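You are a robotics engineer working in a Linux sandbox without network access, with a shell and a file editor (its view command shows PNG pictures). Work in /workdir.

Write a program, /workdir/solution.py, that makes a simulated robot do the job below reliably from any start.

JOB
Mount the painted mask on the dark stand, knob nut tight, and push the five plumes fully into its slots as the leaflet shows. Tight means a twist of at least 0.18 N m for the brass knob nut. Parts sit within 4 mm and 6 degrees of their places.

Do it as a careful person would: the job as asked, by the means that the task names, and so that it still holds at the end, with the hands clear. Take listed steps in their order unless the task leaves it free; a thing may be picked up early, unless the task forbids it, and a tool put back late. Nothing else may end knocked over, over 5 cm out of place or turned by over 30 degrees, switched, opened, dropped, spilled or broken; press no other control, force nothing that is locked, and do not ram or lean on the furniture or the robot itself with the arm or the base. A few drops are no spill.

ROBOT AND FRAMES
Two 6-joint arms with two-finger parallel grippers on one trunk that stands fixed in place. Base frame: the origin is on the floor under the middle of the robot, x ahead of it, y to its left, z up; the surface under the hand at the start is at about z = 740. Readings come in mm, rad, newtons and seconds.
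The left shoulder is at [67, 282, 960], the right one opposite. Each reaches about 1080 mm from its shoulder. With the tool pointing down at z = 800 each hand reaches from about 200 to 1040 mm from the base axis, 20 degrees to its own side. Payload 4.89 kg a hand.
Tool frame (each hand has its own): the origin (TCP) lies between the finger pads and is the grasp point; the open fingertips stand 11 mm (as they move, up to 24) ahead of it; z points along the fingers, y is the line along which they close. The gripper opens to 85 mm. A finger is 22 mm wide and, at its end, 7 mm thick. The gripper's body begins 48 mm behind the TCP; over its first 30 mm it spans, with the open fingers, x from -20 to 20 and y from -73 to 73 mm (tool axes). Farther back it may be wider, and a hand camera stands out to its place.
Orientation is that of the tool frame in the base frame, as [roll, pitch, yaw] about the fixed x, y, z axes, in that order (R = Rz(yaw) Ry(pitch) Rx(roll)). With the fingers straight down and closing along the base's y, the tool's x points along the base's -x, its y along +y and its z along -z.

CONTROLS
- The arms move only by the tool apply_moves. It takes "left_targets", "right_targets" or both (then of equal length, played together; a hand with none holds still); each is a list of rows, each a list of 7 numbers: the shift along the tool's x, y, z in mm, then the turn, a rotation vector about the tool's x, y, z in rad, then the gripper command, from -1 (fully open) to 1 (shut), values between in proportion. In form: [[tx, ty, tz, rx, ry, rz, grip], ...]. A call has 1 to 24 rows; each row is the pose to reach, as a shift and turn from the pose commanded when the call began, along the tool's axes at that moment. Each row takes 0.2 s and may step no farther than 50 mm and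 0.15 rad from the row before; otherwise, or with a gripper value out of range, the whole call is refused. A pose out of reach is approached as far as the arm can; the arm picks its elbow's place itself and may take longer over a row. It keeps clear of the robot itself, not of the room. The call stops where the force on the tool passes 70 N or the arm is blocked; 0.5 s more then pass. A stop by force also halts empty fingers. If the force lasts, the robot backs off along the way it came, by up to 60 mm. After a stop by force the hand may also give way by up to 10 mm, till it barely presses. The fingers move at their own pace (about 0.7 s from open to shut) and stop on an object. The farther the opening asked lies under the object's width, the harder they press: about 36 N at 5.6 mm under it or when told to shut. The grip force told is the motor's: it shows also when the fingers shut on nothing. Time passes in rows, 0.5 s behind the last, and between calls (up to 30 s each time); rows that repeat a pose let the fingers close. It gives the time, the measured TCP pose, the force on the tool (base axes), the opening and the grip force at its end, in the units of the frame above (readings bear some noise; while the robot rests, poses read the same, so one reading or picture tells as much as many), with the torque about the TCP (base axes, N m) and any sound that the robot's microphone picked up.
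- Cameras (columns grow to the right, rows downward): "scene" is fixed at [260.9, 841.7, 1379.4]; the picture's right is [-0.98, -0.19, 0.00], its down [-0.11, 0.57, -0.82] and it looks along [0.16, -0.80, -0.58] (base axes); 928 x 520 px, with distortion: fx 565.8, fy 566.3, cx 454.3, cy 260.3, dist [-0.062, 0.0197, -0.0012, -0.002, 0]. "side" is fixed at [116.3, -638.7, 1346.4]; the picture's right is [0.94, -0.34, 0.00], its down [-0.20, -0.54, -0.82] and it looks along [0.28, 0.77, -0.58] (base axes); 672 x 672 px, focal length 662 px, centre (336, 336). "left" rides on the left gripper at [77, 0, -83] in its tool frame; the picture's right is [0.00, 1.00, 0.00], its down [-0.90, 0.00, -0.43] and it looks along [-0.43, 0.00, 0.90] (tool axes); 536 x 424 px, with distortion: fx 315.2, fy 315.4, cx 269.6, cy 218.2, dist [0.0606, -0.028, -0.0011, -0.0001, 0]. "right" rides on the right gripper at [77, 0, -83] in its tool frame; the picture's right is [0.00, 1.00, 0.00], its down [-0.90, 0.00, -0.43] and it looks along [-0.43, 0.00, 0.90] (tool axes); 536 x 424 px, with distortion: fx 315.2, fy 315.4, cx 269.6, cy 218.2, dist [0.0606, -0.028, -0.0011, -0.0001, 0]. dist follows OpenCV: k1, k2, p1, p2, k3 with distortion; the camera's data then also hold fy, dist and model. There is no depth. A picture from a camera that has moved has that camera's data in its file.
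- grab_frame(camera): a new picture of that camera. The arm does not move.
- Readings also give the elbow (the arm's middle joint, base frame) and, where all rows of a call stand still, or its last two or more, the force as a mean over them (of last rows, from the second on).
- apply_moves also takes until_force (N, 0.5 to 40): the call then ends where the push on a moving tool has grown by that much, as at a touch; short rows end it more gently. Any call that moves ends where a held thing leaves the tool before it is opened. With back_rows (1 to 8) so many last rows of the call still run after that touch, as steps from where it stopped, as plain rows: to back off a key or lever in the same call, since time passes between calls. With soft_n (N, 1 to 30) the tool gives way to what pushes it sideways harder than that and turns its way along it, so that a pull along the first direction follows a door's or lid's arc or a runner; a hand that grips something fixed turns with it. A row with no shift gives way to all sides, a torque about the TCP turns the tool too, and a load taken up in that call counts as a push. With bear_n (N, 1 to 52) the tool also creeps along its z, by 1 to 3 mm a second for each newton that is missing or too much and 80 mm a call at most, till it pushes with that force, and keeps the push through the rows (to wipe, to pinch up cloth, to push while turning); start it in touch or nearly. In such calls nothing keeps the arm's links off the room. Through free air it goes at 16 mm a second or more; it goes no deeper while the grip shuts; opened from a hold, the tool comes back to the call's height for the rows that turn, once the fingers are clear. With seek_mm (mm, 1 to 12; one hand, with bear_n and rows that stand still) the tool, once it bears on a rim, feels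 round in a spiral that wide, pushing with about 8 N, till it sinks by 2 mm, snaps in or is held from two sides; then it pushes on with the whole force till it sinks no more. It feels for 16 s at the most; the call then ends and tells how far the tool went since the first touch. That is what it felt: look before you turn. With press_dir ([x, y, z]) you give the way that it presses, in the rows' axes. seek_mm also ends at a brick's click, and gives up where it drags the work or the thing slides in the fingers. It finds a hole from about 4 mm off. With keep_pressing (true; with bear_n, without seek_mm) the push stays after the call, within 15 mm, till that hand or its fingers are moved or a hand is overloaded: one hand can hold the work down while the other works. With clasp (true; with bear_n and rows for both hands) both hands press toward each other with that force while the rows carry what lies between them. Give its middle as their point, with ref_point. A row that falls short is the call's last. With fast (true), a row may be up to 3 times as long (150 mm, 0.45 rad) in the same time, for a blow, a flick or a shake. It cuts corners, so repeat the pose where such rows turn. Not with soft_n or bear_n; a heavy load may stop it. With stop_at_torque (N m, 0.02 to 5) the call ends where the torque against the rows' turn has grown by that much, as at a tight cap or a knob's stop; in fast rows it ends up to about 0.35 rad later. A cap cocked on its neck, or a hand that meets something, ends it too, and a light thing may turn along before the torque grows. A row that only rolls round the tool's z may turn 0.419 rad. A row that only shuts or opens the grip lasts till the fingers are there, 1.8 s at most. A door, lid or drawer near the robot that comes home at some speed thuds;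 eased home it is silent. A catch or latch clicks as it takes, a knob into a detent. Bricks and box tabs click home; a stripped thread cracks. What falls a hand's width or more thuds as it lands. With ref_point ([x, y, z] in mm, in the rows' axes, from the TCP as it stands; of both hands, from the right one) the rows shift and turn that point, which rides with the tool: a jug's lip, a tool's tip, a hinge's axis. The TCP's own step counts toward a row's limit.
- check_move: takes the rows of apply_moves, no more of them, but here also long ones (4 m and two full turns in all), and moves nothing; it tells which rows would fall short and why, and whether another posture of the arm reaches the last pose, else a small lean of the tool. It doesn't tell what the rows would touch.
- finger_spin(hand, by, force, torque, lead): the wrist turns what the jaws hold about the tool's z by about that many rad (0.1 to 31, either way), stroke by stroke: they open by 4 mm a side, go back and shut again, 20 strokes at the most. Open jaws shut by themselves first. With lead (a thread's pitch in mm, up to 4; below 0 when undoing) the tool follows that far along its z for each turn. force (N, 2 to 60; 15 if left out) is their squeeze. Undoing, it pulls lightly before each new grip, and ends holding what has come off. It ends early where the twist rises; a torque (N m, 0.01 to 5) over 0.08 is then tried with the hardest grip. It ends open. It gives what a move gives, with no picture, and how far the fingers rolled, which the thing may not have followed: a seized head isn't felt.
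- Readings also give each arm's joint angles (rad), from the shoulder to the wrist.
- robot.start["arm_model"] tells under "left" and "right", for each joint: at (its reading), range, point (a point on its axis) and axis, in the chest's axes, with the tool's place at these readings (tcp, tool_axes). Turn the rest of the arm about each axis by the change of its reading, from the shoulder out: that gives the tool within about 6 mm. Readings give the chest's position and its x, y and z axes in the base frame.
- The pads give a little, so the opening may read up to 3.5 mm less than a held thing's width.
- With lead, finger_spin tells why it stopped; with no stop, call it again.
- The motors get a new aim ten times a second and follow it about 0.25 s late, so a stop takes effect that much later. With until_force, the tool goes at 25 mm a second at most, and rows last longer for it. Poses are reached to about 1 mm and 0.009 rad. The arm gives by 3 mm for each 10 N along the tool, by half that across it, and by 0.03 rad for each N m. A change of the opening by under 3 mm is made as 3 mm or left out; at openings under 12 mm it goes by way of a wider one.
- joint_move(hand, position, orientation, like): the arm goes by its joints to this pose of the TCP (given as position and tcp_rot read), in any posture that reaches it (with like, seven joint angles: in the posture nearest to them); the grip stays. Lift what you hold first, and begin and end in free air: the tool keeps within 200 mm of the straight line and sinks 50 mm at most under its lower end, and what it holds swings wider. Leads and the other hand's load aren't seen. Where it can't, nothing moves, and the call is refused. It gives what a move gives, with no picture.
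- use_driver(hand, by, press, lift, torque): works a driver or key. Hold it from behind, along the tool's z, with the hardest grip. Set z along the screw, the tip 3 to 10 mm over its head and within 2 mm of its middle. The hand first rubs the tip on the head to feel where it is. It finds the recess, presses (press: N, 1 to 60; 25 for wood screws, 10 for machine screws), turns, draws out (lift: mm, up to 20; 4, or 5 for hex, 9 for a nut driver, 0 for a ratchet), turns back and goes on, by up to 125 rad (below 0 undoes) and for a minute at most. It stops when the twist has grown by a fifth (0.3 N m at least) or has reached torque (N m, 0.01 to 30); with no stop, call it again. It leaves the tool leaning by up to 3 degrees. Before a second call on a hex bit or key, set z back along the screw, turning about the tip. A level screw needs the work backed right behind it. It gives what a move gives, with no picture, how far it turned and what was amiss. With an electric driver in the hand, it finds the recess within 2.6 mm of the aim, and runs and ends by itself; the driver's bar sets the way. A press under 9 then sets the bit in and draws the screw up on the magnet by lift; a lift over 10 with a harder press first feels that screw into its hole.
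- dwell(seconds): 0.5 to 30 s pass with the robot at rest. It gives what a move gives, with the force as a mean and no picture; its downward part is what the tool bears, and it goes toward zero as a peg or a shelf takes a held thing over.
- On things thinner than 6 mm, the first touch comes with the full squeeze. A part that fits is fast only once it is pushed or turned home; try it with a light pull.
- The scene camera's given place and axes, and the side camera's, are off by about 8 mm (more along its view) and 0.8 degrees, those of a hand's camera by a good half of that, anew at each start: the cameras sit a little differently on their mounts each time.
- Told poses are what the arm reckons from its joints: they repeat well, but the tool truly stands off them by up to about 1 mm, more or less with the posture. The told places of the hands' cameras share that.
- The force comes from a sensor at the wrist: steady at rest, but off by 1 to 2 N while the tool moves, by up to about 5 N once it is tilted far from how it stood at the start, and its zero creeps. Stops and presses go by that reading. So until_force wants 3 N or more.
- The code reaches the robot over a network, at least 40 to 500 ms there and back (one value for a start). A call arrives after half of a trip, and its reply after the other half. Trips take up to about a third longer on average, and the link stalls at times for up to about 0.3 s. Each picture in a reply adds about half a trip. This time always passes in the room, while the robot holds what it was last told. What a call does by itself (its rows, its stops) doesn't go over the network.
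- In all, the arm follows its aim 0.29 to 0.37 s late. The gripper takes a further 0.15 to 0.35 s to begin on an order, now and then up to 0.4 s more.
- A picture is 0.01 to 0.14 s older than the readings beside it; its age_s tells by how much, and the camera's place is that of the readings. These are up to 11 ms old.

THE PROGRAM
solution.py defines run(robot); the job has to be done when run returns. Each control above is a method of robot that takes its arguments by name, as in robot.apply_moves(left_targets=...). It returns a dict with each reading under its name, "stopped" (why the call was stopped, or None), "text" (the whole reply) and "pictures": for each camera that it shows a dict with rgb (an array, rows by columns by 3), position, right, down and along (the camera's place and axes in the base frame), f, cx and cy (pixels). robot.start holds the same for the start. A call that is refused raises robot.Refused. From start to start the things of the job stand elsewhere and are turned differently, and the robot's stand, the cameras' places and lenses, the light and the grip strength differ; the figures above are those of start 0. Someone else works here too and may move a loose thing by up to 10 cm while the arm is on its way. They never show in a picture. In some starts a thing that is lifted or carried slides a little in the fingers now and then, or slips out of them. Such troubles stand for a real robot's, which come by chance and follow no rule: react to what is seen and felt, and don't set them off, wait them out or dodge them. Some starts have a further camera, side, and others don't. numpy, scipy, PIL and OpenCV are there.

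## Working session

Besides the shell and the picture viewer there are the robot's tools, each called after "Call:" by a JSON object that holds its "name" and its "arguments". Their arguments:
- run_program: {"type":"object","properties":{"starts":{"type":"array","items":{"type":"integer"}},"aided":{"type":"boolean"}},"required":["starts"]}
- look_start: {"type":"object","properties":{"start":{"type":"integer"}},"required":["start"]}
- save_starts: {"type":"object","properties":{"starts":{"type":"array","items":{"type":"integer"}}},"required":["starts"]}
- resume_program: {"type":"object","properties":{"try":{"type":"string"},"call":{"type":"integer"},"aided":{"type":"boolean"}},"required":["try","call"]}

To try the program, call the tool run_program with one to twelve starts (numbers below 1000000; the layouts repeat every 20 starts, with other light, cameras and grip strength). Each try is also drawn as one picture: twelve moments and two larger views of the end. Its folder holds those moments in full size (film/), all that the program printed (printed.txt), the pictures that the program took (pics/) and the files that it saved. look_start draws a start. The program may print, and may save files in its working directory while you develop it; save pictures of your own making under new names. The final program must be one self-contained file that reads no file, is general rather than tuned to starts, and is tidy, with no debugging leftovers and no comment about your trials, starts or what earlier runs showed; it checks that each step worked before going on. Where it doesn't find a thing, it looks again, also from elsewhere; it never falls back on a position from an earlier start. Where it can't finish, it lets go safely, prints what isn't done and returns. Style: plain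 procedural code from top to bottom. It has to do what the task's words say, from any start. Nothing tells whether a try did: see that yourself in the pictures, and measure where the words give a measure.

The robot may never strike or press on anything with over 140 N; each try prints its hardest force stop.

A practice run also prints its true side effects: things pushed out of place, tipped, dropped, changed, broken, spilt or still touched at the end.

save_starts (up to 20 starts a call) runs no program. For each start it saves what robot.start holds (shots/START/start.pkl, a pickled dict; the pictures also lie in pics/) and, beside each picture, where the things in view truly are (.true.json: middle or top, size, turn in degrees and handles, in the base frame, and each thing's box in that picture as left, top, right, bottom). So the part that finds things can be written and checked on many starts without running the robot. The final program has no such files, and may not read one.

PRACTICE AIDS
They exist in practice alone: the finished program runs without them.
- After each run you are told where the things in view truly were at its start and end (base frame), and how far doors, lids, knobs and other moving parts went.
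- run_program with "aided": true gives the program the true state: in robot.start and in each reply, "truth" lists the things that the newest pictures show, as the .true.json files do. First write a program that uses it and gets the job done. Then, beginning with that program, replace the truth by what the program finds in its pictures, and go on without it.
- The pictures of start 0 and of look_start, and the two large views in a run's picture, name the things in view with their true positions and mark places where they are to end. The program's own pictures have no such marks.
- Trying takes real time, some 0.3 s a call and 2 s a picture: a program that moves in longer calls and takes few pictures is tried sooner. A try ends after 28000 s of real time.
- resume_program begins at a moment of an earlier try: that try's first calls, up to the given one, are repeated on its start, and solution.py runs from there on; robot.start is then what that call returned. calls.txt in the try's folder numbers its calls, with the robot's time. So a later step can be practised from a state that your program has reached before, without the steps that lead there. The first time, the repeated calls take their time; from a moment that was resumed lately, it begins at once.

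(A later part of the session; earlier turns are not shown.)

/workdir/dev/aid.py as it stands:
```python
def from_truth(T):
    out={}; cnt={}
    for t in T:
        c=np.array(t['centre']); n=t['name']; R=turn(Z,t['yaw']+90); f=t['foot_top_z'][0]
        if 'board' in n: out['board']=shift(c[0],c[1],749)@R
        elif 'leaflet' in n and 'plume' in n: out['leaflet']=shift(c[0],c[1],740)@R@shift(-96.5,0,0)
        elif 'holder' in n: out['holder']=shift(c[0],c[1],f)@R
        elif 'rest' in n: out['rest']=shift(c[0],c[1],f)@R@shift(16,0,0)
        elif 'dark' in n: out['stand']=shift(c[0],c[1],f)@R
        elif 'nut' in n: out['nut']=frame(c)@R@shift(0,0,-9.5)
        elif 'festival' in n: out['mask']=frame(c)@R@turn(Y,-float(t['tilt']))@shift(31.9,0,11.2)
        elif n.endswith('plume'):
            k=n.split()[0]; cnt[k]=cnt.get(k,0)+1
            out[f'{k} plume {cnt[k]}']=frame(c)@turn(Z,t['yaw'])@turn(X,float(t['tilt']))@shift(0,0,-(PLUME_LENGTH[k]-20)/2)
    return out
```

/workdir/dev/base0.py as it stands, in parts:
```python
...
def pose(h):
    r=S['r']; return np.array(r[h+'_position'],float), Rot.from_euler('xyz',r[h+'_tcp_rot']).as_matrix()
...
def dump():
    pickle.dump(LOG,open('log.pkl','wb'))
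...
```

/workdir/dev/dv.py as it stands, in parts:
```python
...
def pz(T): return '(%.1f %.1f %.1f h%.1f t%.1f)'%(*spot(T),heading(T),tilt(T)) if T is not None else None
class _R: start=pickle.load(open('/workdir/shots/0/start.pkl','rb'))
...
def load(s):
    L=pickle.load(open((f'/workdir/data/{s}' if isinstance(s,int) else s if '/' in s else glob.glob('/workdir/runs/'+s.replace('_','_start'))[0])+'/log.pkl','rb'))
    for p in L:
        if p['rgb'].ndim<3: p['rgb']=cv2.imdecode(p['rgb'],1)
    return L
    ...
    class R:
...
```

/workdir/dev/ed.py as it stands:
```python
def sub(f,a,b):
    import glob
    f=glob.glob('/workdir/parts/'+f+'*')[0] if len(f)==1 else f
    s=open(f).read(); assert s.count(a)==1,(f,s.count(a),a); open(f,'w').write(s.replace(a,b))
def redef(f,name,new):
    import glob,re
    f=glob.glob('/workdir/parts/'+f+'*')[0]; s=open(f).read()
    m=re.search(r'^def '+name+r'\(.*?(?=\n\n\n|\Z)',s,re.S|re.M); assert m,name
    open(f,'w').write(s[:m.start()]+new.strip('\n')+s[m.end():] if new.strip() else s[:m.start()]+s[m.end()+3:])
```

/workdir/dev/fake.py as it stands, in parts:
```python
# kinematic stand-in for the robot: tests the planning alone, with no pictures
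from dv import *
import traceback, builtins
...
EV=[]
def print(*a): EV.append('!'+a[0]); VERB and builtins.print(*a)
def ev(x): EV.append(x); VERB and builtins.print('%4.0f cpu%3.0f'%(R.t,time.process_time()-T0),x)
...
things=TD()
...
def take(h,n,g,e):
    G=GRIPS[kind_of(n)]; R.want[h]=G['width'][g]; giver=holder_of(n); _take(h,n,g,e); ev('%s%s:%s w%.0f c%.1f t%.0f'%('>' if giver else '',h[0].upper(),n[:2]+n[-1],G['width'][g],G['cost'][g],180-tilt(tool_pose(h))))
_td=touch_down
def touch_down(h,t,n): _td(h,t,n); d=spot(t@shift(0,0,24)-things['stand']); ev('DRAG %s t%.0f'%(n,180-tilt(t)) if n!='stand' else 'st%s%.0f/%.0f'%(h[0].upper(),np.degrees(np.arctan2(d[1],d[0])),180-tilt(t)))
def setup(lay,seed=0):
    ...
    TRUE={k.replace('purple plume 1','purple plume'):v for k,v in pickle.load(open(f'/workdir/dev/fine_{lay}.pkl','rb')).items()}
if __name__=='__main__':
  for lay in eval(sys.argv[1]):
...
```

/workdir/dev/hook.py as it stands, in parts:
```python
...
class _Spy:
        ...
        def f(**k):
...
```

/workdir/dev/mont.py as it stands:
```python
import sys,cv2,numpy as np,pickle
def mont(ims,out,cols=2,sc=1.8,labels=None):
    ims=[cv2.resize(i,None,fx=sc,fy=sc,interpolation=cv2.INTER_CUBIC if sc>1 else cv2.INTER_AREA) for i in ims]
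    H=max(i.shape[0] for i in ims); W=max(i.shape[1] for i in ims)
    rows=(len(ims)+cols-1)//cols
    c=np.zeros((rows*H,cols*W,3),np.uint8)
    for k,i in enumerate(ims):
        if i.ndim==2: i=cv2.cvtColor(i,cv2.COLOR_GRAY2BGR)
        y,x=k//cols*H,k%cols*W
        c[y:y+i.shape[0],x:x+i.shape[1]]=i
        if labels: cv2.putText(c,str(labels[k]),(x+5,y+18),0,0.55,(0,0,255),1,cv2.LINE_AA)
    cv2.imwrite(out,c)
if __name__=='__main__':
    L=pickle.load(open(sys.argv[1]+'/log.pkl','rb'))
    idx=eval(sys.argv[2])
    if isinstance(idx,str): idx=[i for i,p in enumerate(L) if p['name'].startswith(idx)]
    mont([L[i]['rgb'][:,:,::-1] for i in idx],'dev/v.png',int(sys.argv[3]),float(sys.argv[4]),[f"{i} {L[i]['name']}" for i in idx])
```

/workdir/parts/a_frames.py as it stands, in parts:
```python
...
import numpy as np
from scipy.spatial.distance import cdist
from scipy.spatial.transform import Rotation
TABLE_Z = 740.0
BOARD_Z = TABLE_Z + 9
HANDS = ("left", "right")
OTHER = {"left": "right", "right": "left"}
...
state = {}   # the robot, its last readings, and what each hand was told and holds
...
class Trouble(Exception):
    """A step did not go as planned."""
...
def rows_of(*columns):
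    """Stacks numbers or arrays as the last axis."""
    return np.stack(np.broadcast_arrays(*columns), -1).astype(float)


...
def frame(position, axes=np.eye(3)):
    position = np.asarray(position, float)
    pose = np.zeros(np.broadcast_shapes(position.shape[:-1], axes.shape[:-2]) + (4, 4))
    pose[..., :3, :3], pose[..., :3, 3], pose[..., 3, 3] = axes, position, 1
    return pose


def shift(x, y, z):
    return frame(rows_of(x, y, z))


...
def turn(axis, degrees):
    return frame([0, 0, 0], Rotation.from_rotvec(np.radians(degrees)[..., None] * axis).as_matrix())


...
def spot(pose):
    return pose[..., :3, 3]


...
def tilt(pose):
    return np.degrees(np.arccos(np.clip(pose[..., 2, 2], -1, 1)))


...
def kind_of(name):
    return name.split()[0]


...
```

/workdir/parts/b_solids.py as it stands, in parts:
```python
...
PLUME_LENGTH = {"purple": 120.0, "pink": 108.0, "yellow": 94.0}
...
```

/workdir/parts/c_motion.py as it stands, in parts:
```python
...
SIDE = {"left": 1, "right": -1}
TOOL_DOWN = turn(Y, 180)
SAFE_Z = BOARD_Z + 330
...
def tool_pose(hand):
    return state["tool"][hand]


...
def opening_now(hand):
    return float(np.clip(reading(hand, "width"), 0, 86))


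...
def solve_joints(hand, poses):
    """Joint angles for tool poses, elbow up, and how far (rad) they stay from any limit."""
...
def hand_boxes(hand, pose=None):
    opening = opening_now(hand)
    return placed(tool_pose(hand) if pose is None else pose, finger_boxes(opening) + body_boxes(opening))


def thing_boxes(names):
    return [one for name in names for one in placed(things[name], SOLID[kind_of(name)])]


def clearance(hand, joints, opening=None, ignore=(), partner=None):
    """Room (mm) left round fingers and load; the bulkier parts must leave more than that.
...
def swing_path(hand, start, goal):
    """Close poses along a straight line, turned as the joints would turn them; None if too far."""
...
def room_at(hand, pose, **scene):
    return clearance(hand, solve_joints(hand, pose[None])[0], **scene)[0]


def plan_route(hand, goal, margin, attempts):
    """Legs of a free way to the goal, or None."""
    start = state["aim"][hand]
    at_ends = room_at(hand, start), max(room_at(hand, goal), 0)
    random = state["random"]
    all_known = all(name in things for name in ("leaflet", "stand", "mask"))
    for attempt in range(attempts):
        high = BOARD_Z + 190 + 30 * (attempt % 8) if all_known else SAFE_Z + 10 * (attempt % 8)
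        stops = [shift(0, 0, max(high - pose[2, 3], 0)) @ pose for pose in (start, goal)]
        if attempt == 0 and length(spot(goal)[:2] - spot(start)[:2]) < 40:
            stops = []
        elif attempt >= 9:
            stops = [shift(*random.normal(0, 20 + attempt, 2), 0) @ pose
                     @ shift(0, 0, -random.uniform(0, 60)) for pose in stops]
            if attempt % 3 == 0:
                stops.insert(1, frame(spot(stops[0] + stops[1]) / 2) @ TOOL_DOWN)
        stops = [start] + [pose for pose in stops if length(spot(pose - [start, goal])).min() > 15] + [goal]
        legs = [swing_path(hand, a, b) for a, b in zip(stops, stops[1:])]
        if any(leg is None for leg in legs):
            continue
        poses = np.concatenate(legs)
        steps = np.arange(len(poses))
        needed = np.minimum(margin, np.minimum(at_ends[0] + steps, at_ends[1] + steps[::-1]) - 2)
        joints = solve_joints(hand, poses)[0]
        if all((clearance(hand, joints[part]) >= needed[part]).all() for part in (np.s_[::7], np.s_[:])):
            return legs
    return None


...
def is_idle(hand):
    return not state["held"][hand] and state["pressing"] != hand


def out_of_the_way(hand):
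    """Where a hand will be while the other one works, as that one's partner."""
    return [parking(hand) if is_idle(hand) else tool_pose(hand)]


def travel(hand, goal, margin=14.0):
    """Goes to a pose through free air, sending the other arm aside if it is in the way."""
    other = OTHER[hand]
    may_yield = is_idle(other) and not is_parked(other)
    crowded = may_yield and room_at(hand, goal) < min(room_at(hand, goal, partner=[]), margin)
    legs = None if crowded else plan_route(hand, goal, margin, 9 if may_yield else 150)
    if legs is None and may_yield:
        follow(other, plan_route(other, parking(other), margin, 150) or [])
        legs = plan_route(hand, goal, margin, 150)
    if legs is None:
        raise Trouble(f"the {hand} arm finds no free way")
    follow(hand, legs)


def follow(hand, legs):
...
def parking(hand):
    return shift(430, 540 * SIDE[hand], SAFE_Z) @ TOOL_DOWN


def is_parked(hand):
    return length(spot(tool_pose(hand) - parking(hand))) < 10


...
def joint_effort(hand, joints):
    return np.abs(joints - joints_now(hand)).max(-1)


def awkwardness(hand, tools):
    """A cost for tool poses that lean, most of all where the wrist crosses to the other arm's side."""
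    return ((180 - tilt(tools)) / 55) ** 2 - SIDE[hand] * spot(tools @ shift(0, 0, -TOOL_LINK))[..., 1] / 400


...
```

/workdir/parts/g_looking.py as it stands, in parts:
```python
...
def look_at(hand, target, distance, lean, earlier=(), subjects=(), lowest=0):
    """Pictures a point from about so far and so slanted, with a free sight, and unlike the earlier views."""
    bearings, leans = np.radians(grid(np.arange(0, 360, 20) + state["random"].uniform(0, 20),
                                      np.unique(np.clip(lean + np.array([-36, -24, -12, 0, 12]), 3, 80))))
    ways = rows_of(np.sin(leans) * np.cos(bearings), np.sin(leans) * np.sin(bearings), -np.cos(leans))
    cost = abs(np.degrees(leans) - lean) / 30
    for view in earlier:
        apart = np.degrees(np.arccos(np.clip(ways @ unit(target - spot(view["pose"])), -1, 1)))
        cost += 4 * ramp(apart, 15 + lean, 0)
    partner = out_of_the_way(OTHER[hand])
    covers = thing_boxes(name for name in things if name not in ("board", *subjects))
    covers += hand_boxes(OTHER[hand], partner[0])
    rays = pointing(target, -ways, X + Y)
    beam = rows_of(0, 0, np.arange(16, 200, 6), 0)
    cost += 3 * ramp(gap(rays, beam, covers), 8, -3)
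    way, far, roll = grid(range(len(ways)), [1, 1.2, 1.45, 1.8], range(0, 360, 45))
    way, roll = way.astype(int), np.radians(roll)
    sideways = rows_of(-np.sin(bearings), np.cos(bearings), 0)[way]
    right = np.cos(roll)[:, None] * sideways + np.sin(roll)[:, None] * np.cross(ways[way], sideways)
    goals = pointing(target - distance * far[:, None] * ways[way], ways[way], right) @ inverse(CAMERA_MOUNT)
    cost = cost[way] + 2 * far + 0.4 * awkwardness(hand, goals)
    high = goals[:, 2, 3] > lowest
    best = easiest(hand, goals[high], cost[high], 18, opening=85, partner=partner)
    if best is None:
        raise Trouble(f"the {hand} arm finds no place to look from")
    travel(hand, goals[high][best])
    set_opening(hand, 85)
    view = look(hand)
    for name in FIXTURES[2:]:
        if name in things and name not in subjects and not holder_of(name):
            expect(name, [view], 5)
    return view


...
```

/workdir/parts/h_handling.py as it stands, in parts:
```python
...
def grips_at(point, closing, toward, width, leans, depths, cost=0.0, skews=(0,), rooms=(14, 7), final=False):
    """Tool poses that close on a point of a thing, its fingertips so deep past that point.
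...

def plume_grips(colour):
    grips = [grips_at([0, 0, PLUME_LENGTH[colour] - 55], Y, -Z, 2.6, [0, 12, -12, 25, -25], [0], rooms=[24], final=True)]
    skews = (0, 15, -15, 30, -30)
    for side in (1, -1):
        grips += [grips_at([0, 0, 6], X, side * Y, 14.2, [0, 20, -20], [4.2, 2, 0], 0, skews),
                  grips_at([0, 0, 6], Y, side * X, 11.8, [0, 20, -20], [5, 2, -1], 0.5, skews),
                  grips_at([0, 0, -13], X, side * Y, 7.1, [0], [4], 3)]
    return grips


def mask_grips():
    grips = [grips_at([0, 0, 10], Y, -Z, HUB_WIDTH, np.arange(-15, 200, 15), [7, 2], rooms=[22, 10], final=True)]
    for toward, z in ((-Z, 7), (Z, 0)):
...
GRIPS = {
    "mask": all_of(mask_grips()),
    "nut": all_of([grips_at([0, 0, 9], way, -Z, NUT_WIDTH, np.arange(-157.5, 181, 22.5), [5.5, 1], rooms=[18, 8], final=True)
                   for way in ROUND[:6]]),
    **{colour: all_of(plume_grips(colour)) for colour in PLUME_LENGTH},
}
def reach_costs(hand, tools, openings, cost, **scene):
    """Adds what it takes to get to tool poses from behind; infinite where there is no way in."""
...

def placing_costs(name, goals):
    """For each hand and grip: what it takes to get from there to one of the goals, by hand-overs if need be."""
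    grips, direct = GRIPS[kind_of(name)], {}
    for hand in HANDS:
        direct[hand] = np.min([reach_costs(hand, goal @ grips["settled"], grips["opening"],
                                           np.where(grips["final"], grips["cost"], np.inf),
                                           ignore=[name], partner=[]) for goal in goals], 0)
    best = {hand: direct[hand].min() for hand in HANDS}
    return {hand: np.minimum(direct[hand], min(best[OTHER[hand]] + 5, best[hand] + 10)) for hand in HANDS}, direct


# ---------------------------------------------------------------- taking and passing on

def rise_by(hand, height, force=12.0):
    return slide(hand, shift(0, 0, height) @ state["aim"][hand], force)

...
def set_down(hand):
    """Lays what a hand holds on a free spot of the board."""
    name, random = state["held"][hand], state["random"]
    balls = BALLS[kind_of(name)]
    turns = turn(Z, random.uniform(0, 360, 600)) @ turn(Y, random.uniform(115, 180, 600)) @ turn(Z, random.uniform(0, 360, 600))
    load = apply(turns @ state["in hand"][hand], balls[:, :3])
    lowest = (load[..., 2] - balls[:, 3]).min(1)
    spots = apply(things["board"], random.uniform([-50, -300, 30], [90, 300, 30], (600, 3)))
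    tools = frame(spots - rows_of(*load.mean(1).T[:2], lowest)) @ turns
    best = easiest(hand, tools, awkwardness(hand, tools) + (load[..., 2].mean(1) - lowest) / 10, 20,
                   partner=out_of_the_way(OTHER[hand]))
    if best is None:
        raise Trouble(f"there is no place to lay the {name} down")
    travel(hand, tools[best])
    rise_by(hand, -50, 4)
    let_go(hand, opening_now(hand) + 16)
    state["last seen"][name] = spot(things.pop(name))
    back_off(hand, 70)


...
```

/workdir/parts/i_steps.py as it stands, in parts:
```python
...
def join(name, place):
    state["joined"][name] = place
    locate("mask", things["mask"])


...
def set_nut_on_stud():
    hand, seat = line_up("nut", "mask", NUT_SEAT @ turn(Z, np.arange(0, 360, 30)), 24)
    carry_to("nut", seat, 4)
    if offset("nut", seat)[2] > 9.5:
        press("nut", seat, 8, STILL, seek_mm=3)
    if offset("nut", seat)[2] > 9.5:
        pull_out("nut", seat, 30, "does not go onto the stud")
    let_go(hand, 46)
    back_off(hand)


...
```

```bash
cd /workdir && export OMP_NUM_THREADS=1 OPENBLAS_NUM_THREADS=1 && sed -i "s#^from dv import \*#exec(open('/workdir/dev/dv.py').read())#" dev/fake.py && timeout 550 python3 dev/fake.py "[12]" -v | cut -c1-900
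```

```text
  87 cpu  3 L:mak w26 c0.0 t0
 157 cpu 23 L:nut w28 c0.4 t35
Trouble: the left hand cannot bring the nut to its place.
Trouble: the left hand cannot bring the nut to its place.
Trouble: the left hand cannot bring the nut to its place.
 215 cpu 74 L:nut w28 c0.0 t18
 296 cpu 80 stR-53/40
 580 cpu 84 R:pue w14 c0.0 t3
 608 cpu 85 >L:pue w3 c0.0 t49
 649 cpu 90 stR-53/40
 711 cpu 94 R:pi2 w14 c0.6 t3
 743 cpu 95 >L:pi2 w3 c0.0 t44
Trouble: the right arm finds no free way.
Trouble: the right arm finds no free way.
Trouble: the right arm finds no free way.
 890 cpu121 DRAG pink plume 1 t20
 954 cpu124 R:pi1 w14 c2.4 t16
 983 cpu124 >L:pi1 w3 c0.4 t33
Trouble: the right arm finds no free way.
Trouble: the right arm finds no free way.
Trouble: the right arm finds no free way.
1119 cpu148 L:pi1 w14 c3.1 t22
1150 cpu149 >R:pi1 w3 c0.0 t42
1206 cpu152 stL37/55
1281 cpu158 L:pi2 w3 c0.2 t54
1332 cpu161 stR7/40
1394 cpu164 L:ye1 w14 c0.0 t3
1421 cpu165 >R:ye1 w3 c0.0 t57
1469 cpu168 stL-53/40
1544 cpu175 DRAG yellow plume 2 t20
1592 cpu178 L:ye2 w14 c1.4 t17
1626 cpu179 >R:ye2 w3 c0.0 t51
1648 cpu179 >L:ye2 w14 c0.0 t43
1686 cpu184 >R:ye2 w3 c0.0 t47
1711 cpu184 >L:ye2 w14 c0.0 t41
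Trouble: no grip suits the place of the yellow plume 2.
1747 cpu187 >R:ye2 w3 c0.0 t39
1770 cpu187 >L:ye2 w14 c0.0 t47
1796 cpu191 >R:ye2 w3 c0.4 t38
1822 cpu191 >L:ye2 w14 c0.0 t56
Trouble: no grip suits the place of the yellow plume 2.
1852 cpu193 >R:ye2 w3 c0.0 t65
1881 cpu193 >L:ye2 w14 c0.3 t32
1920 cpu199 >R:ye2 w3 c0.0 t58
1944 cpu199 >L:ye2 w14 c0.0 t57
Trouble: no grip suits the place of the yellow plume 2.
2012 cpu203 L:ye2 w14 c1.6 t9
2043 cpu204 >R:ye2 w3 c0.0 t37
2069 cpu204 >L:ye2 w14 c0.0 t32
2097 cpu205 >R:ye2 w3 c0.4 t38
2128 cpu206 >L:ye2 w14 c0.0 t31
Trouble: no grip suits the place of the yellow plume 2.
2161 cpu208 >R:ye2 w3 c0.2 t65
2198 cpu209 >L:ye2 w14 c0.3 t59
2238 cpu212 >R:ye2 w3 c0.2 t68
2278 cpu213 >L:ye2 w14 c0.0 t51
Trouble: no grip suits the place of the yellow plume 2.
2314 cpu215 >R:ye2 w3 c0.0 t37
2342 cpu216 >L:ye2 w14 c0.0 t46
2373 cpu223 >R:ye2 w3 c0.2 t53
2388 cpu223 >L:ye2 w14 c0.3 t60
Trouble: no grip suits the place of the yellow plume 2.
2464 cpu229 L:ye2 w14 c0.6 t3
2493 cpu231 >R:ye2 w3 c0.2 t39
2511 cpu231 >L:ye2 w14 c0.3 t29
2537 cpu234 >R:ye2 w3 c0.0 t38
2570 cpu238 >L:ye2 w14 c0.3 t31
Trouble: no grip suits the place of the yellow plume 2.
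2600 cpu240 >R:ye2 w3 c0.4 t52
2634 cpu241 >L:ye2 w14 c0.0 t28
2674 cpu243 >R:ye2 w3 c0.2 t64
2696 cpu244 >L:ye2 w14 c0.6 t33
Trouble: no grip suits the place of the yellow plume 2.
Not done: push a yellow plume into the slot at -44 degrees.
Not done: check the whole.
L12 yaw7 t2730 n1010 cpu245 L:mak w26 c0.0 t0|L:nut w28 c0.4 t35|!Trouble: the left hand cannot bring the nut to its place.|!Trouble: the left hand cannot bring the nut to its place.|!Trouble: the left hand cannot bring the nut to its place.|L:nut w28 c0.0 t18|stR-53/40|R:pue w14 c0.0 t3|>L:pue w3 c0.0 t49|stR-53/40|R:pi2 w14 c0.6 t3|>L:pi2 w3 c0.0 t44|!Trouble: the right arm finds no free way.|!Trouble: the right arm finds no free way.|!Trouble: the right arm finds no free way.|DRAG pink plume 1 t20|R:pi1 w14 c2.4 t16|>L:pi1 w3 c0.4 t33|!Trouble: the right arm finds no free way.|!Trouble: the right arm finds no free way.|!Trouble: the right arm finds no free way.|L:pi1 w14 c3.1 t22|>R:pi1 w3 c0.0 t42|stL37/55|L:pi2 w3 c0.2 t54|stR7/40|L:ye1 w14 c0.0 t3|>R:ye1 w3 c0.0 t57|stL-53/40|DRAG yellow plume 2 t20|L:ye2 w14 c1.4 t17|>R:ye2 w3 c0.0 t51|>L:ye2 w14 c0.0 t43|>R:ye2 w3 c0.0 t47|>L:ye2
```

```bash
cd /workdir && export OMP_NUM_THREADS=1 OPENBLAS_NUM_THREADS=1 && cat > /tmp/e2.py <<'E'
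exec(open('dev/ed.py').read())
redef('h','placing_costs','''
def placing_costs(name, goals):
    """For each hand and grip: what it takes to get to one of the goals, with and without hand-overs."""
    grips, direct = GRIPS[kind_of(name)], {}
    for hand in HANDS:
        tools = (goals[:, None] @ grips["settled"]).reshape(-1, 4, 4)
        usable = np.tile(grips["final"], len(goals)) & (SIDE[hand] * goals[0, 1, 2] > -0.15)
        cost = np.where(usable, np.tile(grips["cost"], len(goals)), np.inf)
        for key in ("width", "opening"):
            cost = reach_costs(hand, tools, np.tile(grips[key], len(goals)), cost, ignore=[name], partner=[])
        direct[hand] = cost.reshape(len(goals), -1).min(0)
    passed = {hand: np.minimum(direct[OTHER[hand]].min() + 5 + 10 * grips["final"], direct[hand].min() + 10)
              for hand in HANDS}
    return {hand: np.minimum(direct[hand], passed[hand]) for hand in HANDS}, direct
''')
redef('h','plume_grips','''
def plume_grips(colour):
    vane, ferrule, tang = rows_of(0, 0, [PLUME_LENGTH[colour] - 55, 6, -13])
    skews = (0, 15, -15, 30, -30)
    grips = [grips_at(vane, Y, -Z, 2.6, [0, 12, -12, 25, -25], [0], rooms=[24], final=True),
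             grips_at(tang, Y, Z, 3, [0], [5], 2, rooms=[20])]
    for side in (1, -1):
        grips += [grips_at(ferrule, X, side * Y, 14.2, [0, 20, -20], [4.2, 2, 0], 0, skews),
                  grips_at(ferrule, Y, side * X, 11.8, [0, 20, -20], [5, 2, -1], 0.5, skews),
                  grips_at(tang, X, side * Y, 7.1, [0], [4], 3)]
    return grips
''')
sub('i','NUT_SEAT @ turn(Z, np.arange(0, 360, 30)), 24)','NUT_SEAT @ turn(Z, np.arange(4) * 90), 24)')
sub('dev/fake.py',"def print(*a): EV.append('!'+a[0]);","def print(*a): EV.append('!'+a[0][13:45]+'@'+'/'.join(f.name[:6] for f in traceback.extract_tb(sys.exc_info()[2])[2:]));")
E
python3 /tmp/e2.py; (timeout 570 python3 dev/fake.py "[12,0,1,2,3,4,5,6,7]" > /tmp/f1.txt &  timeout 570 python3 dev/fake.py "[8,9,10,11,13,14,15,16,17,18]" > /tmp/f2.txt; wait); cut -c1-800 /tmp/f1.txt /tmp/f2.txt
```

```text
L12 yaw7 t1509 n513 cpu91 L:mak w26 c0.0 t0|L:nut w28 c1.1 t57|stR-53/40|R:pue w14 c0.0 t3|>L:pue w3 c0.0 t53|stR-53/40|L:pi2 w14 c0.6 t3|>R:pi2 w3 c0.0 t41|stL-23/40|DRAG pink plume 1 t20|R:pi1 w14 c2.4 t16|>L:pi1 w3 c0.0 t34|stR7/40|L:ye1 w14 c0.0 t3|>R:ye1 w3 c0.0 t52|stL-53/40|DRAG yellow plume 2 t20|L:ye2 w14 c1.4 t17|!yellow plume 2 cannot be passed @line_u/fetch/hand_o|!yellow plume 2 cannot be passed @line_u/fetch/hand_o|!yellow plume 2 cannot be passed @line_u/fetch/hand_o|L:ye2 w14 c1.1 t7|!yellow plume 2 cannot be passed @line_u/fetch/hand_o|!yellow plume 2 cannot be passed @line_u/fetch/hand_o|>R:ye2 w3 c2.0 t54|>L:ye2 w3 c0.4 t63|stR-23/40
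L0 yaw-10 t1471 n496 cpu121 L:mak w26 c0.0 t0|L:nut w28 c0.8 t11|!nut cannot be passed to the othe@set_nu/line_u/fetch/hand_o|!nut cannot be passed to the othe@set_nu/line_u/fetch/hand_o|!nut cannot be passed to the othe@set_nu/line_u/fetch/hand_o|L:nut w28 c1.5 t23|stR-70/40|R:pue w14 c1.4 t23|>L:pue w3 c0.0 t49|stR-70/40|L:pi2 w14 c0.0 t4|>R:pi2 w3 c0.0 t45|stL-40/40|DRAG pink plume 1 t20|R:pi1 w14 c1.4 t23|>L:pi1 w3 c0.0 t40|!right arm finds no free way.@line_u/side_v/look_a/travel|stR-40/40|L:ye2 w14 c2.4 t16|>R:ye2 w3 c0.0 t50|stL-70/55|R:ye1 w14 c0.6 t4|>L:ye1 w3 c0.0 t33|stR20/25
L1 yaw-18 t1332 n439 cpu97 L:mak w26 c0.0 t2|L:nut w28 c1.5 t17|stR-78/40|R:pue w14 c0.0 t3|>L:pue w3 c0.0 t70|stR-78/40|L:pi2 w14 c1.4 t23|>R:pi2 w3 c0.4 t24|stL-48/40|R:pi1 w14 c0.6 t3|>L:pi1 w3 c0.0 t36|stR-18/40|DRAG yellow plume 2 t20|L:ye2 w14 c0.0 t4|>R:ye2 w3 c0.0 t33|stL-78/55|R:ye1 w14 c0.3 t20|>L:ye1 w3 c0.0 t49|stR12/25
L2 yaw-27 t1489 n495 cpu207 L:mak w26 c0.0 t1|L:nut w28 c2.2 t24|!nut cannot be passed to the othe@set_nu/line_u/fetch/hand_o|!nut cannot be passed to the othe@set_nu/line_u/fetch/hand_o|!nut cannot be passed to the othe@set_nu/line_u/fetch/hand_o|L:nut w28 c3.1 t3|!nut cannot be passed to the othe@set_nu/line_u/fetch/hand_o|!nut cannot be passed to the othe@set_nu/line_u/fetch/hand_o|>R:nut w28 c3.0 t67|>L:nut w28 c0.0 t68|stR-57/40|R:pue w14 c0.6 t7|>L:pue w3 c0.0 t43|stR-57/40|DRAG pink plume 1 t20|L:pi1 w14 c1.1 t3|>R:pi1 w3 c0.0 t46|stL-57/40|R:pi2 w12 c0.8 t11|>L:pi2 w3 c0.0 t41|!right arm finds no free way.@line_u/side_v/look_a/travel|stR2/40|L:ye2 w14 c1.4 t23|>R:ye2 w3 c0.2 t28|stL-57/40|!right arm finds no free way.@views_/side_v/look_a/travel|R:ye2 w3 c0.2 t32|stL-57/40|R:ye1 w1
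L8 yaw28 t1519 n521 cpu154 L:mak w26 c0.0 t2|L:nut w28 c1.1 t26|!nut cannot be passed to the othe@set_nu/line_u/fetch/hand_o|!nut cannot be passed to the othe@set_nu/line_u/fetch/hand_o|!nut cannot be passed to the othe@set_nu/line_u/fetch/hand_o|L:nut w28 c1.9 t52|>R:nut w28 c0.0 t52|!left arm finds no free way.@set_nu/line_u/side_v/look_a/travel|stR-32/40|R:pue w14 c1.1 t8|>L:pue w3 c0.0 t28|stR-32/40|L:pi2 w14 c1.9 t15|>R:pi2 w3 c0.0 t36|stL-32/40|DRAG pink plume 1 t20|R:pi1 w14 c0.6 t3|>L:pi1 w3 c0.0 t44|stR-32/40|DRAG yellow plume 2 t20|L:ye2 w14 c1.4 t17|!right arm finds no free way.@line_u/fetch/hand_o/take/take/travel|>R:ye2 w3 c0.2 t47|stL-2/40|R:ye1 w14 c1.3 t15|>L:ye1 w3 c0.2 t54|stR28/25
L9 yaw23 t3219 n1136 cpu378 L:mak w26 c0.0 t1|L:nut w28 c2.2 t14|!nut cannot be passed to the othe@set_nu/line_u/fetch/hand_o|!nut cannot be passed to the othe@set_nu/line_u/fetch/hand_o|!nut cannot be passed to the othe@set_nu/line_u/fetch/hand_o|L:nut w28 c1.5 t24|stR-37/40|R:pue w14 c0.0 t3|>L:pue w3 c0.0 t49|stR-37/40|!left arm finds no free way.@views_/side_v/look_a/travel|L:pue w3 c0.0 t0|stR-37/55|DRAG pink plume 1 t0|L:pi1 w14 c0.0 t3|>R:pi1 w3 c0.0 t44|!left arm finds no free way.@line_u/side_v/look_a/travel|!left arm finds no free way.@line_u/side_v/look_a/travel|!left arm finds no free way.@line_u/side_v/look_a/travel|R:pi1 w3 c0.2 t54|!left arm finds no free way.@line_u/side_v/look_a/travel|stL-7/40|R:pi2 w14 c0.0 t3|>L:pi2 w3 c0.2 t43|stR53/40|DRAG yellow plume 2 t0|L:ye1 w14 
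```

```bash
cd /workdir && export OMP_NUM_THREADS=1 OPENBLAS_NUM_THREADS=1 && python3 - <<'E'
exec(open('dev/ed.py').read())
sub('dev/fake.py',"if __name__=='__main__':","""    TRUE['nut']=frame(np.r_[spot(TRUE['nut']@shift(0,0,9.5))[:2],BOARD_Z if spot(TRUE['nut']@shift(0,0,9.5))[2]>753 else TABLE_Z])
import copy
_travel=travel; FAILS=[]
def travel(h,g,margin=14.):
    try: _travel(h,g,margin)
    except Trouble:
        pickle.dump((h,g,{k:v for k,v in state.items() if k!='robot'},dict(things)),open('/tmp/fail_%d_%d.pkl'%(lay,R.n),'wb')); raise
if __name__=='__main__':""")
E
rm -f /tmp/fail_*; (timeout 280 python3 dev/fake.py "[9]" > /tmp/f1.txt &  timeout 280 python3 dev/fake.py "[2,8]" > /tmp/f2.txt; wait); cat > dev/t27.py <<'E'
exec(open('/workdir/dev/dv.py').read())
for f in sorted(glob.glob('/tmp/fail_*'))[:14]:
    h,g,s,t=pickle.load(open(f,'rb')); state.update(s); things.clear(); things.update(t)
    a=state['aim'][h]; J=solve_joints(h,np.array([a,g]))
    print(f[10:],h,pz(a),pz(g),'room %.0f %.0f'%(room_at(h,a),room_at(h,g)),J[0].ravel(),J[1])
    for P in (a,g):
        print('   up',np.array([room_at(h,shift(0,0,d)@P) for d in (30,60,100,150)]).round(),'back',np.array([room_at(h,P@shift(0,0,-d)) for d in (30,60,100,150)]).round(),'spare back',solve_joints(h,P@shift(0,0,-np.array([60,150])))[1],end='')
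    print()
E
python3 dev/t27.py
```

```text
2_123.pkl right (347.6 184.2 957.0 h-150.8 t131.5) (430.2 153.7 946.8 h55.7 t115.1) room 20 21 [1.07 0.45 1.97 3.19 1.98 0.39 0.48 0.65 1.42 1.38 0.58 2.14] [0.77 0.28]
   up [  6.  -1. -16. -42.] back [17. 26. 20. -9.] spare back [0.74 0.68]   up [13. -1. -3.  1.] back [40. 40. 40. 40.] spare back [0.33 0.4 ]
2_130.pkl right (379.9 168.8 957.0 h-80.2 t131.5) (346.5 186.3 957.0 h-155.1 t131.5) room 24 23 [ 0.61  0.38  1.98  2.82  0.83 -0.95  1.1   0.46  1.94  3.13  2.05  0.48] [0.53 0.7 ]
   up [ 10.   3. -16. -42.] back [22. 32. 40. 40.] spare back [0.49 0.45]   up [ 10.   3. -16. -42.] back [ 23.  33.  12. -18.] spare back [0.66 0.6 ]
2_136.pkl right (381.1 169.0 957.0 h-77.9 t131.5) (296.0 181.0 994.2 h-166.9 t143.5) room 22 35 [ 0.61  0.39  1.97  2.76  0.81 -1.01  1.17  0.33  1.81  2.56  2.07  0.83] [0.51 0.68]
   up [ 12.   4. -14. -42.] back [26. 36. 40. 40.] spare back [0.48 0.44]   up [ 20.   2. -20. -56.] back [ 30.  15.  -5. -29.] spare back [0.66 0.63]
2_276.pkl right (339.2 131.3 1030.4 h-117.5 t158.0) (363.1 132.6 957.4 h-91.9 t143.5) room 24 -4 [ 0.85  0.14  1.86  2.37  1.48 -0.23  0.67  0.25  2.05  2.75  1.1  -0.76] [1.01 0.8 ]
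   up [40. 40. 40. 40.] back [40. 40. 40. 40.] spare back [1.05 1.15]   up [-4.  6. 40. 40.] back [ 4. 22. 40. 40.] spare back [0.78 0.74]
2_342.pkl right (334.6 200.0 962.6 h136.3 t133.8) (504.6 155.9 831.9 h-120.0 t140.0) room 14 40 [ 1.12  0.45  1.89  3.02  2.05  1.57  0.53  0.84  1.23  1.68  0.98 -0.63] [0.7  0.68]
   up [14. 14. 17.  5.] back [ 27.  32.   8. -20.] spare back [0.67 0.61]   up [40. 40. 40. 40.] back [40. 40. 40. 40.] spare back [0.69 0.57]
2_439.pkl right (321.1 96.3 990.5 h-117.5 t148.0) (334.4 121.6 945.4 h-117.3 t143.5) room 24 10 [ 0.8   0.08  2.15  2.77  1.42 -0.25  0.81  0.24  2.17  3.03  1.4  -0.23] [0.71 0.69]
   up [37. 40. 40. 40.] back [40. 40. 40. 40.] spare back [0.71 0.76]   up [12. 13. 38. 40.] back [12. 29. 40. 40.] spare back [0.65 0.63]
8_129.pkl right (360.2 132.0 994.2 h-169.9 t143.5) (544.9 101.9 831.9 h-150.0 t140.0) room 23 13 [ 1.03  0.29  1.89  2.62  2.04  0.75  0.41  0.7   1.58  2.19  0.88 -0.15] [0.71 0.58]
   up [ 18.   3. -20. -57.] back [35. 34. 19. 10.] spare back [0.69 0.66]   up [13. 19. 36. 40.] back [20. 30. 40. 40.] spare back [0.59 0.6 ]
8_306.pkl left (403.8 213.9 1030.4 h117.9 t158.0) (409.1 208.2 957.4 h115.5 t143.5) room 24 7 [-0.03 -0.43  2.28  2.03  1.23 -1.08 -0.19 -0.37  2.55  2.36  0.96 -1.25] [0.58 0.32]
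   up [40. 40. 40. 40.] back [40. 40. 40. 40.] spare back [0.6  0.48]   up [10. 11. 40. 40.] back [10. 21. 40. 16.] spare back [0.39 0.29]
9_148.pkl left (244.7 142.0 1057.3 h113.2 t180.0) (247.8 162.9 947.5 h81.8 t143.5) room 24 3 [ 0.57 -0.45  2.13  1.68  1.57 -0.6  -0.1  -0.7   2.6   1.73  0.95 -1.87] [0.72 0.24]
   up [40. 40. 40. 40.] back [40. 40. 40. 40.] spare back [0.72 0.72]   up [ 4.  4. 18. 40.] back [ 5. 21. 40. 13.] spare back [0.19 0.16]
```

```bash
cd /workdir && export OMP_NUM_THREADS=1 OPENBLAS_NUM_THREADS=1 && cat > /tmp/e2.py <<'E'
exec(open('dev/ed.py').read())
redef('h','plume_grips','''
def plume_grips(colour):
    vane, ferrule, tang = rows_of(0, 0, [PLUME_LENGTH[colour] - 55, 6, -20])
    skews = (0, 15, -15, 30, -30)
    grips = [grips_at(vane, Y, -Z, 2.6, [0, 12, -12, 25, -25], [0], rooms=[24], final=True)]
    for side in (1, -1):
        grips += [grips_at(ferrule, X, side * Y, 14.2, [0, 20, -20], [4.2, 2, 0], 0, skews),
                  grips_at(ferrule, Y, side * X, 11.8, [0, 20, -20], [5, 2, -1], 0.5, skews),
                  grips_at(tang, X, side * Y, 7.1, [0], [9, 4], 2.5),
                  grips_at(tang, Y, side * X, 3, [0], [10, 4], 2, rooms=[18])]
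    return grips
''')
redef('c','plan_route','''
def free_leg(hand, ends, rooms, margin):
    """Close poses between two ends that keep the margin, or near an end as much room as it has; else None."""
    poses = swing_path(hand, *ends)
    if poses is None:
        return None
    joints, steps = solve_joints(hand, poses)[0], np.arange(len(poses))
    needed = np.minimum(margin, np.minimum(rooms[0] + steps, max(rooms[1], 0) + steps[::-1]) - 2)
    free = all((clearance(hand, joints[part]) >= needed[part]).all() for part in (np.s_[1::6], np.s_[:]))
    return poses if free else None


def plan_route(hand, goal, margin, detours):
    """Legs of a short and free way to the goal, or None. It runs high, and by random stops only if it must."""
    ends, random = np.array([state["aim"][hand], goal]), state["random"]
    all_known = all(name in things for name in ("leaflet", "stand", "mask"))
    high = BOARD_Z + 190 if all_known else SAFE_Z
    raised = [shift(0, 0, z - pose[2, 3]) @ pose for pose in ends for z in high + np.array([0, 50, 110, 180])
              if z > pose[2, 3] + 15]
    aside = (frame(random.normal([0, 60 * SIDE[hand], 40], 70, (detours, 1, 3))) @ ends
             @ shift(0, 0, -random.uniform(0, 120, (detours, 1)))).reshape(-1, 4, 4)
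    aside[::5, :3, :3] = TOOL_DOWN[:3, :3]
    stops = np.array([*ends, *raised, *ends @ shift(0, 0, -60), parking(hand), *aside])
    joints, spare = solve_joints(hand, stops)
    rooms = clearance(hand, joints)
    usable = (rooms > margin) & (spare > 0.05) | (np.arange(len(stops)) < 2)
    stops, joints, rooms = stops[usable], joints[usable], rooms[usable]
    low = stops[:, 2, 3] < high - 16
    low_run = (low | low[:, None]) * np.maximum(cdist(stops[:, :2, 3], stops[:, :2, 3]) - 40, 0)
    cost = 80 + cdist(spot(stops), spot(stops)) + 100 * cdist(joints, joints) + low_run * (5 if all_known else 50)
    legs = {}
    for _ in range(15 + 4 * detours):
        onward, route = dijkstra(cost, indices=1, return_predecessors=True)[1], [0]
        while route[-1] > 1 or len(route) == 1:
            route.append(onward[route[-1]])
        if route[-1] != 1:
            break
        for a, b in zip(route, route[1:]):
            if (a, b) not in legs:
                legs[a, b] = free_leg(hand, stops[[a, b]], rooms[[a, b]], margin)
            if legs[a, b] is None:
                cost[a, b] = cost[b, a] = np.inf
                cost[[a, b]] += 40
                break
        else:
            return [legs[pair] for pair in zip(route, route[1:])]
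    return None
''')
redef('c','travel','''
def travel(hand, goal, margin=14.0):
    """Goes to a pose through free air, sending the other arm aside if it is in the way."""
    other = OTHER[hand]
    may_yield = is_idle(other) and not is_parked(other)
    crowded = may_yield and room_at(hand, goal) < min(room_at(hand, goal, partner=[]), margin)
    legs = None if crowded else plan_route(hand, goal, margin, 0)
    if legs is None and may_yield:
        follow(other, plan_route(other, parking(other), margin, 30) or [])
    legs = legs or plan_route(hand, goal, margin, 30)
    if legs is None:
        raise Trouble(f"the {hand} arm finds no free way")
    follow(hand, legs)
''')
sub('a','from scipy.spatial.distance','from scipy.sparse.csgraph import dijkstra\nfrom scipy.spatial.distance')
redef('c','easiest','''
def easiest(hand, goals, cost, margin, openings):
    """The cheapest goal in reach that leaves so much room at each of the openings, or None."""
    joints, spare = solve_joints(hand, goals)
    order = np.argsort(cost + 0.25 * joint_effort(hand, joints))
    order = order[spare[order] > 0.08]
    for batch in np.array_split(order, len(order) // 24 + 1):
        for opening in openings:
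            if len(batch):
                batch = batch[clearance(hand, joints[batch], opening, partner=out_of_the_way(OTHER[hand])) >= margin]
        if len(batch):
            return goals[batch[0]]
    return None
''')
sub('g','''    high = goals[:, 2, 3] > lowest
    best = easiest(hand, goals[high], cost[high], 18, opening=85, partner=partner)
    if best is None:
        raise Trouble(f"the {hand} arm finds no place to look from")
    travel(hand, goals[high][best])
''','''    high = goals[:, 2, 3] > lowest
    goal = easiest(hand, goals[high], cost[high], 18, (85, 30))
    if goal is None:
        raise Trouble(f"the {hand} arm finds no place to look from")
    travel(hand, goal)
''')
sub('g','''    partner = out_of_the_way(OTHER[hand])
    covers = thing_boxes(name for name in things if name not in ("board", *subjects))
    covers += hand_boxes(OTHER[hand], partner[0])
''','''    covers = thing_boxes(name for name in things if name not in ("board", *subjects))
    covers += hand_boxes(OTHER[hand], *out_of_the_way(OTHER[hand]))
''')
sub('h','''    best = easiest(hand, tools, awkwardness(hand, tools) + (load[..., 2].mean(1) - lowest) / 10, 20,
                   partner=out_of_the_way(OTHER[hand]))
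    if best is None:
        raise Trouble(f"there is no place to lay the {name} down")
    travel(hand, tools[best])
''','''    goal = easiest(hand, tools, awkwardness(hand, tools) + (load[..., 2].mean(1) - lowest) / 10, 20,
                   (opening_now(hand), opening_now(hand) + 16))
    if goal is None:
        raise Trouble(f"there is no place to lay the {name} down")
    travel(hand, goal)
''')
sub('dev/fake.py',"""ev('%s%s:%s w%.0f c%.1f t%.0f'%('>' if giver else '',h[0].upper(),n[:2]+n[-1],G['width'][g],G['cost'][g],180-tilt(tool_pose(h))))""","""ev('>%s%.0f'%(h[0].upper(),G['cost'][g]) if giver else '%s:%s%.1f'%(h[0].upper(),n[:2],G['cost'][g]))""")
sub('dev/fake.py',"""ev('DRAG %s t%.0f'%(n,180-tilt(t)) if n!='stand' else 'st%s%.0f/%.0f'%(h[0].upper(),np.degrees(np.arctan2(d[1],d[0])),180-tilt(t)))""","""ev('DRAG%s%.0f'%(n[:2],180-tilt(t)) if n!='stand' else 's%.0f'%(np.degrees(np.arctan2(d[1],d[0]))))""")
E
python3 /tmp/e2.py; rm -f /tmp/fail_*; (timeout 1500 python3 dev/fake.py "[12,0,1,2,3,4,5,6,7]" > /tmp/f1.txt &  timeout 1500 python3 dev/fake.py "[8,9,10,11,13,14,15,16,17,18]" > /tmp/f2.txt; wait); cut -c1-700 /tmp/f1.txt /tmp/f2.txt
```

```text
Still running in the background as job /tmp/bash_jobs.1000/8b660ccb5a6a (pid 3911).
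```

```bash
cd /workdir; cut -c1-600 /tmp/f1.txt /tmp/f2.txt
```

```text
L12 yaw7 t1401 n453 cpu110 L:ma0.0|L:nu0.0|s-53|R:pu0.0|>L0|s-53|L:pi0.6|>R0|s-23|DRAGpi20|R:pi2.4|>L0|s7|L:ye0.0|>R0|s-53|DRAGye20|L:ye1.4|!yellow plume 2 cannot be passed @line_u/fetch/hand_o|!yellow plume 2 cannot be passed @line_u/fetch/hand_o|!yellow plume 2 cannot be passed @line_u/fetch/hand_o|R:ye0.8|>L0|s7
L0 yaw-10 t1322 n414 cpu83 L:ma0.0|L:nu1.5|s-70|R:pu1.4|>L0|s-70|L:pi0.0|>R0|s-40|DRAGpi20|R:pi1.4|>L0|s-10|L:ye2.4|>R0|s-70|R:ye0.6|>L0|s20
L1 yaw-18 t1290 n402 cpu99 L:ma0.0|L:nu0.0|s-78|R:pu0.0|>L0|s-78|L:pi1.4|>R0|s-48|R:pi0.6|>L0|s-18|DRAGye20|L:ye0.0|>R0|s-78|R:ye0.3|>L0|s12
L2 yaw-27 t1146 n353 cpu74 L:ma0.0|L:nu1.5|s-57|R:pu0.6|>L0|s-57|L:pi3.8|>R0|s-57|R:pi0.8|>L0|s2|L:ye1.4|>R0|s-57|R:ye0.9|>L0|s2
L3 yaw12 t1214 n378 cpu75 L:ma0.0|L:nu1.5|s-48|R:pu2.0|>L0|s-48|L:pi0.0|>R0|s-18|R:pi0.0|>L0|s-48|L:ye0.0|>R0|s-48|R:ye0.0|>L0|s-18
L4 yaw10 t1323 n424 cpu267 L:ma0.0|L:nu1.5|s-50|R:pu0.6|>L0|s-50|L:pi0.9|!pink plume 1 cannot be passed to@line_u/fetch/hand_o|!pink plume 1 cannot be passed to@line_u/fetch/hand_o|!pink plume 1 cannot be passed to@line_u/fetch/hand_o|L:pi0.6|>R0|s10|L:pi0.6|!pink plume 1 cannot be passed to@line_u/fetch/hand_o|!pink plume 1 cannot be passed to@line_u/fetch/hand_o|!pink plume 1 cannot be passed to@line_u/fetch/hand_o|L:pi1.6|>R2|>L0|s-50|L:ye0.0|>R0|s-50|R:ye1.4|>L0|s-20
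L5 yaw-13 t1234 n385 cpu85 L:ma0.0|L:nu1.5|s-73|R:pu0.3|>L0|s-73|L:pi0.0|>R0|s-43|R:pi1.1|>L0|s17|L:ye0.9|>R0|s-73|R:ye0.0|>L0|s17
L6 yaw-37 t1222 n382 cpu82 L:ma0.0|L:nu0.0|s-97|R:pu0.6|>L0|s-97|L:pi0.0|>R0|s-67|R:pi0.0|>L0|s23|DRAGye20|L:ye0.5|>R0|s-67|R:ye0.0|>L0|s23
L7 yaw44 t1284 n403 cpu107 L:ma0.0|L:nu0.0|s-76|R:pu0.0|>L0|s-76|L:pi0.0|>R0|s-76|R:pi0.9|>L0|s14|L:ye0.6|>R0|s-76|R:ye1.4|!right arm finds no free way.@line_u/fetch/hand_o/travel/travel|!right arm finds no free way.@line_u/fetch/hand_o/travel/travel|!right arm finds no free way.@line_u/fetch/hand_o/travel/travel|R:ye0.0|>L0|s14
L8 yaw28 t1332 n426 cpu109 L:ma0.0|L:nu0.0|s-32|R:pu1.1|>L0|s-32|L:pi1.9|>R0|s-32|DRAGpi20|R:pi0.6|>L0|s-32|DRAGye20|L:ye1.4|>R0|s-32|R:ye1.3|>L0|s28
L9 yaw23 t2657 n887 cpu245 L:ma0.0|L:nu1.5|s-37|R:pu0.0|>L0|s-37|DRAGpi0|L:pi0.0|>R0|s-7|R:pi0.0|>L0|s53|DRAGye0|L:ye2.4|>R0|s-37|DRAGye0|DRAGye0|DRAGye20|DRAGye20|!fingers find no room round the y@line_u/fetch/grasp|DRAGye20|DRAGye20|DRAGye20|DRAGye0|!fingers find no room round the y@line_u/fetch/grasp|DRAGye0|DRAGye0|DRAGye0|DRAGye0|!fingers find no room round the y@line_u/fetch/grasp|DRAGye20|DRAGye20|DRAGye0|DRAGye0|!fingers find no room round the y@line_u/fetch/grasp|DRAGye0|DRAGye0|DRAGye0|DRAGye0|!fingers find no room round the y@line_u/fetch/grasp|DRAGye0|DRAGye0|DRAGye0|DRAGye20|!fing
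L10 yaw-21 t1319 n420 cpu106 L:ma0.0|L:nu0.0|s-81|R:pu0.0|>L0|s-81|L:pi0.9|>R0|s-51|R:pi0.0|>L0|s-21|DRAGye20|L:ye0.6|>R0|s-81|DRAGye20|R:ye0.9|>L0|s9
L11 yaw3 t1388 n437 cpu109 L:ma0.0|R:nu1.5|!right arm finds no free way.@set_nu/line_u/travel/travel|s-57|DRAGpu20|R:pu2.0|>L0|s-57|DRAGpi20|L:pi0.0|>R0|s-57|DRAGpi20|R:pi2.4|>L0|s33|L:ye1.8|>R0|s-57|R:ye3.8|>L0|s33
L13 yaw7 t1254 n394 cpu105 L:ma0.0|L:nu1.5|s-53|R:pu2.4|>L0|s-53|DRAGpi20|L:pi1.4|>R0|s-23|R:pi0.0|>L0|s7|L:ye0.0|>R0|s-53|R:ye0.6|>L0|s37
L14 yaw-44 t1299 n407 cpu97 L:ma0.0|L:nu0.0|s-104|R:pu0.0|>L0|s-104|DRAGpi20|L:pi0.0|>R0|s-44|R:pi0.0|>L0|s-14|L:ye1.4|>R0|s-74|DRAGye20|R:ye0.6|>L0|s-14
L15 yaw11 t2590 n864 cpu371 L:ma0.0|L:nu0.0|s-49|R:pu0.6|>L0|s-49|DRAGye20|L:pi0.0|>R0|s-19|R:pi0.0|>L0|s41|L:ye0.3|!yellow plume 2 cannot be passed @line_u/fetch/hand_o|!yellow plume 2 cannot be passed @line_u/fetch/hand_o|!yellow plume 2 cannot be passed @line_u/fetch/hand_o|L:ye0.6|>R0|s-49|DRAGye20|DRAGye20|DRAGye20|DRAGye20|!fingers find no room round the y@line_u/fetch/grasp|DRAGye0|DRAGye0|DRAGye20|DRAGye0|!fingers find no room round the y@line_u/fetch/grasp|DRAGye0|DRAGye20|DRAGye20|DRAGye20|!fingers find no room round the y@line_u/fetch/grasp|DRAGye20|DRAGye0|DRAGye20|DRAGye0|!fingers
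L16 yaw-17 t1420 n455 cpu134 L:ma0.0|R:nu0.0|s-47|R:pu1.4|>L0|s-47|L:pi1.1|>R0|s-47|DRAGpi20|R:pi1.4|>L0|s13|L:ye1.4|>R0|s-47|L:ye0.0|!yellow plume 1 cannot be passed @line_u/fetch/hand_o|!yellow plume 1 cannot be passed @line_u/fetch/hand_o|!yellow plume 1 cannot be passed @line_u/fetch/hand_o|L:ye0.0|!yellow plume 1 cannot be passed @line_u/fetch/hand_o|!yellow plume 1 cannot be passed @line_u/fetch/hand_o|!yellow plume 1 cannot be passed @line_u/fetch/hand_o|R:ye0.0|>L0|s13
```

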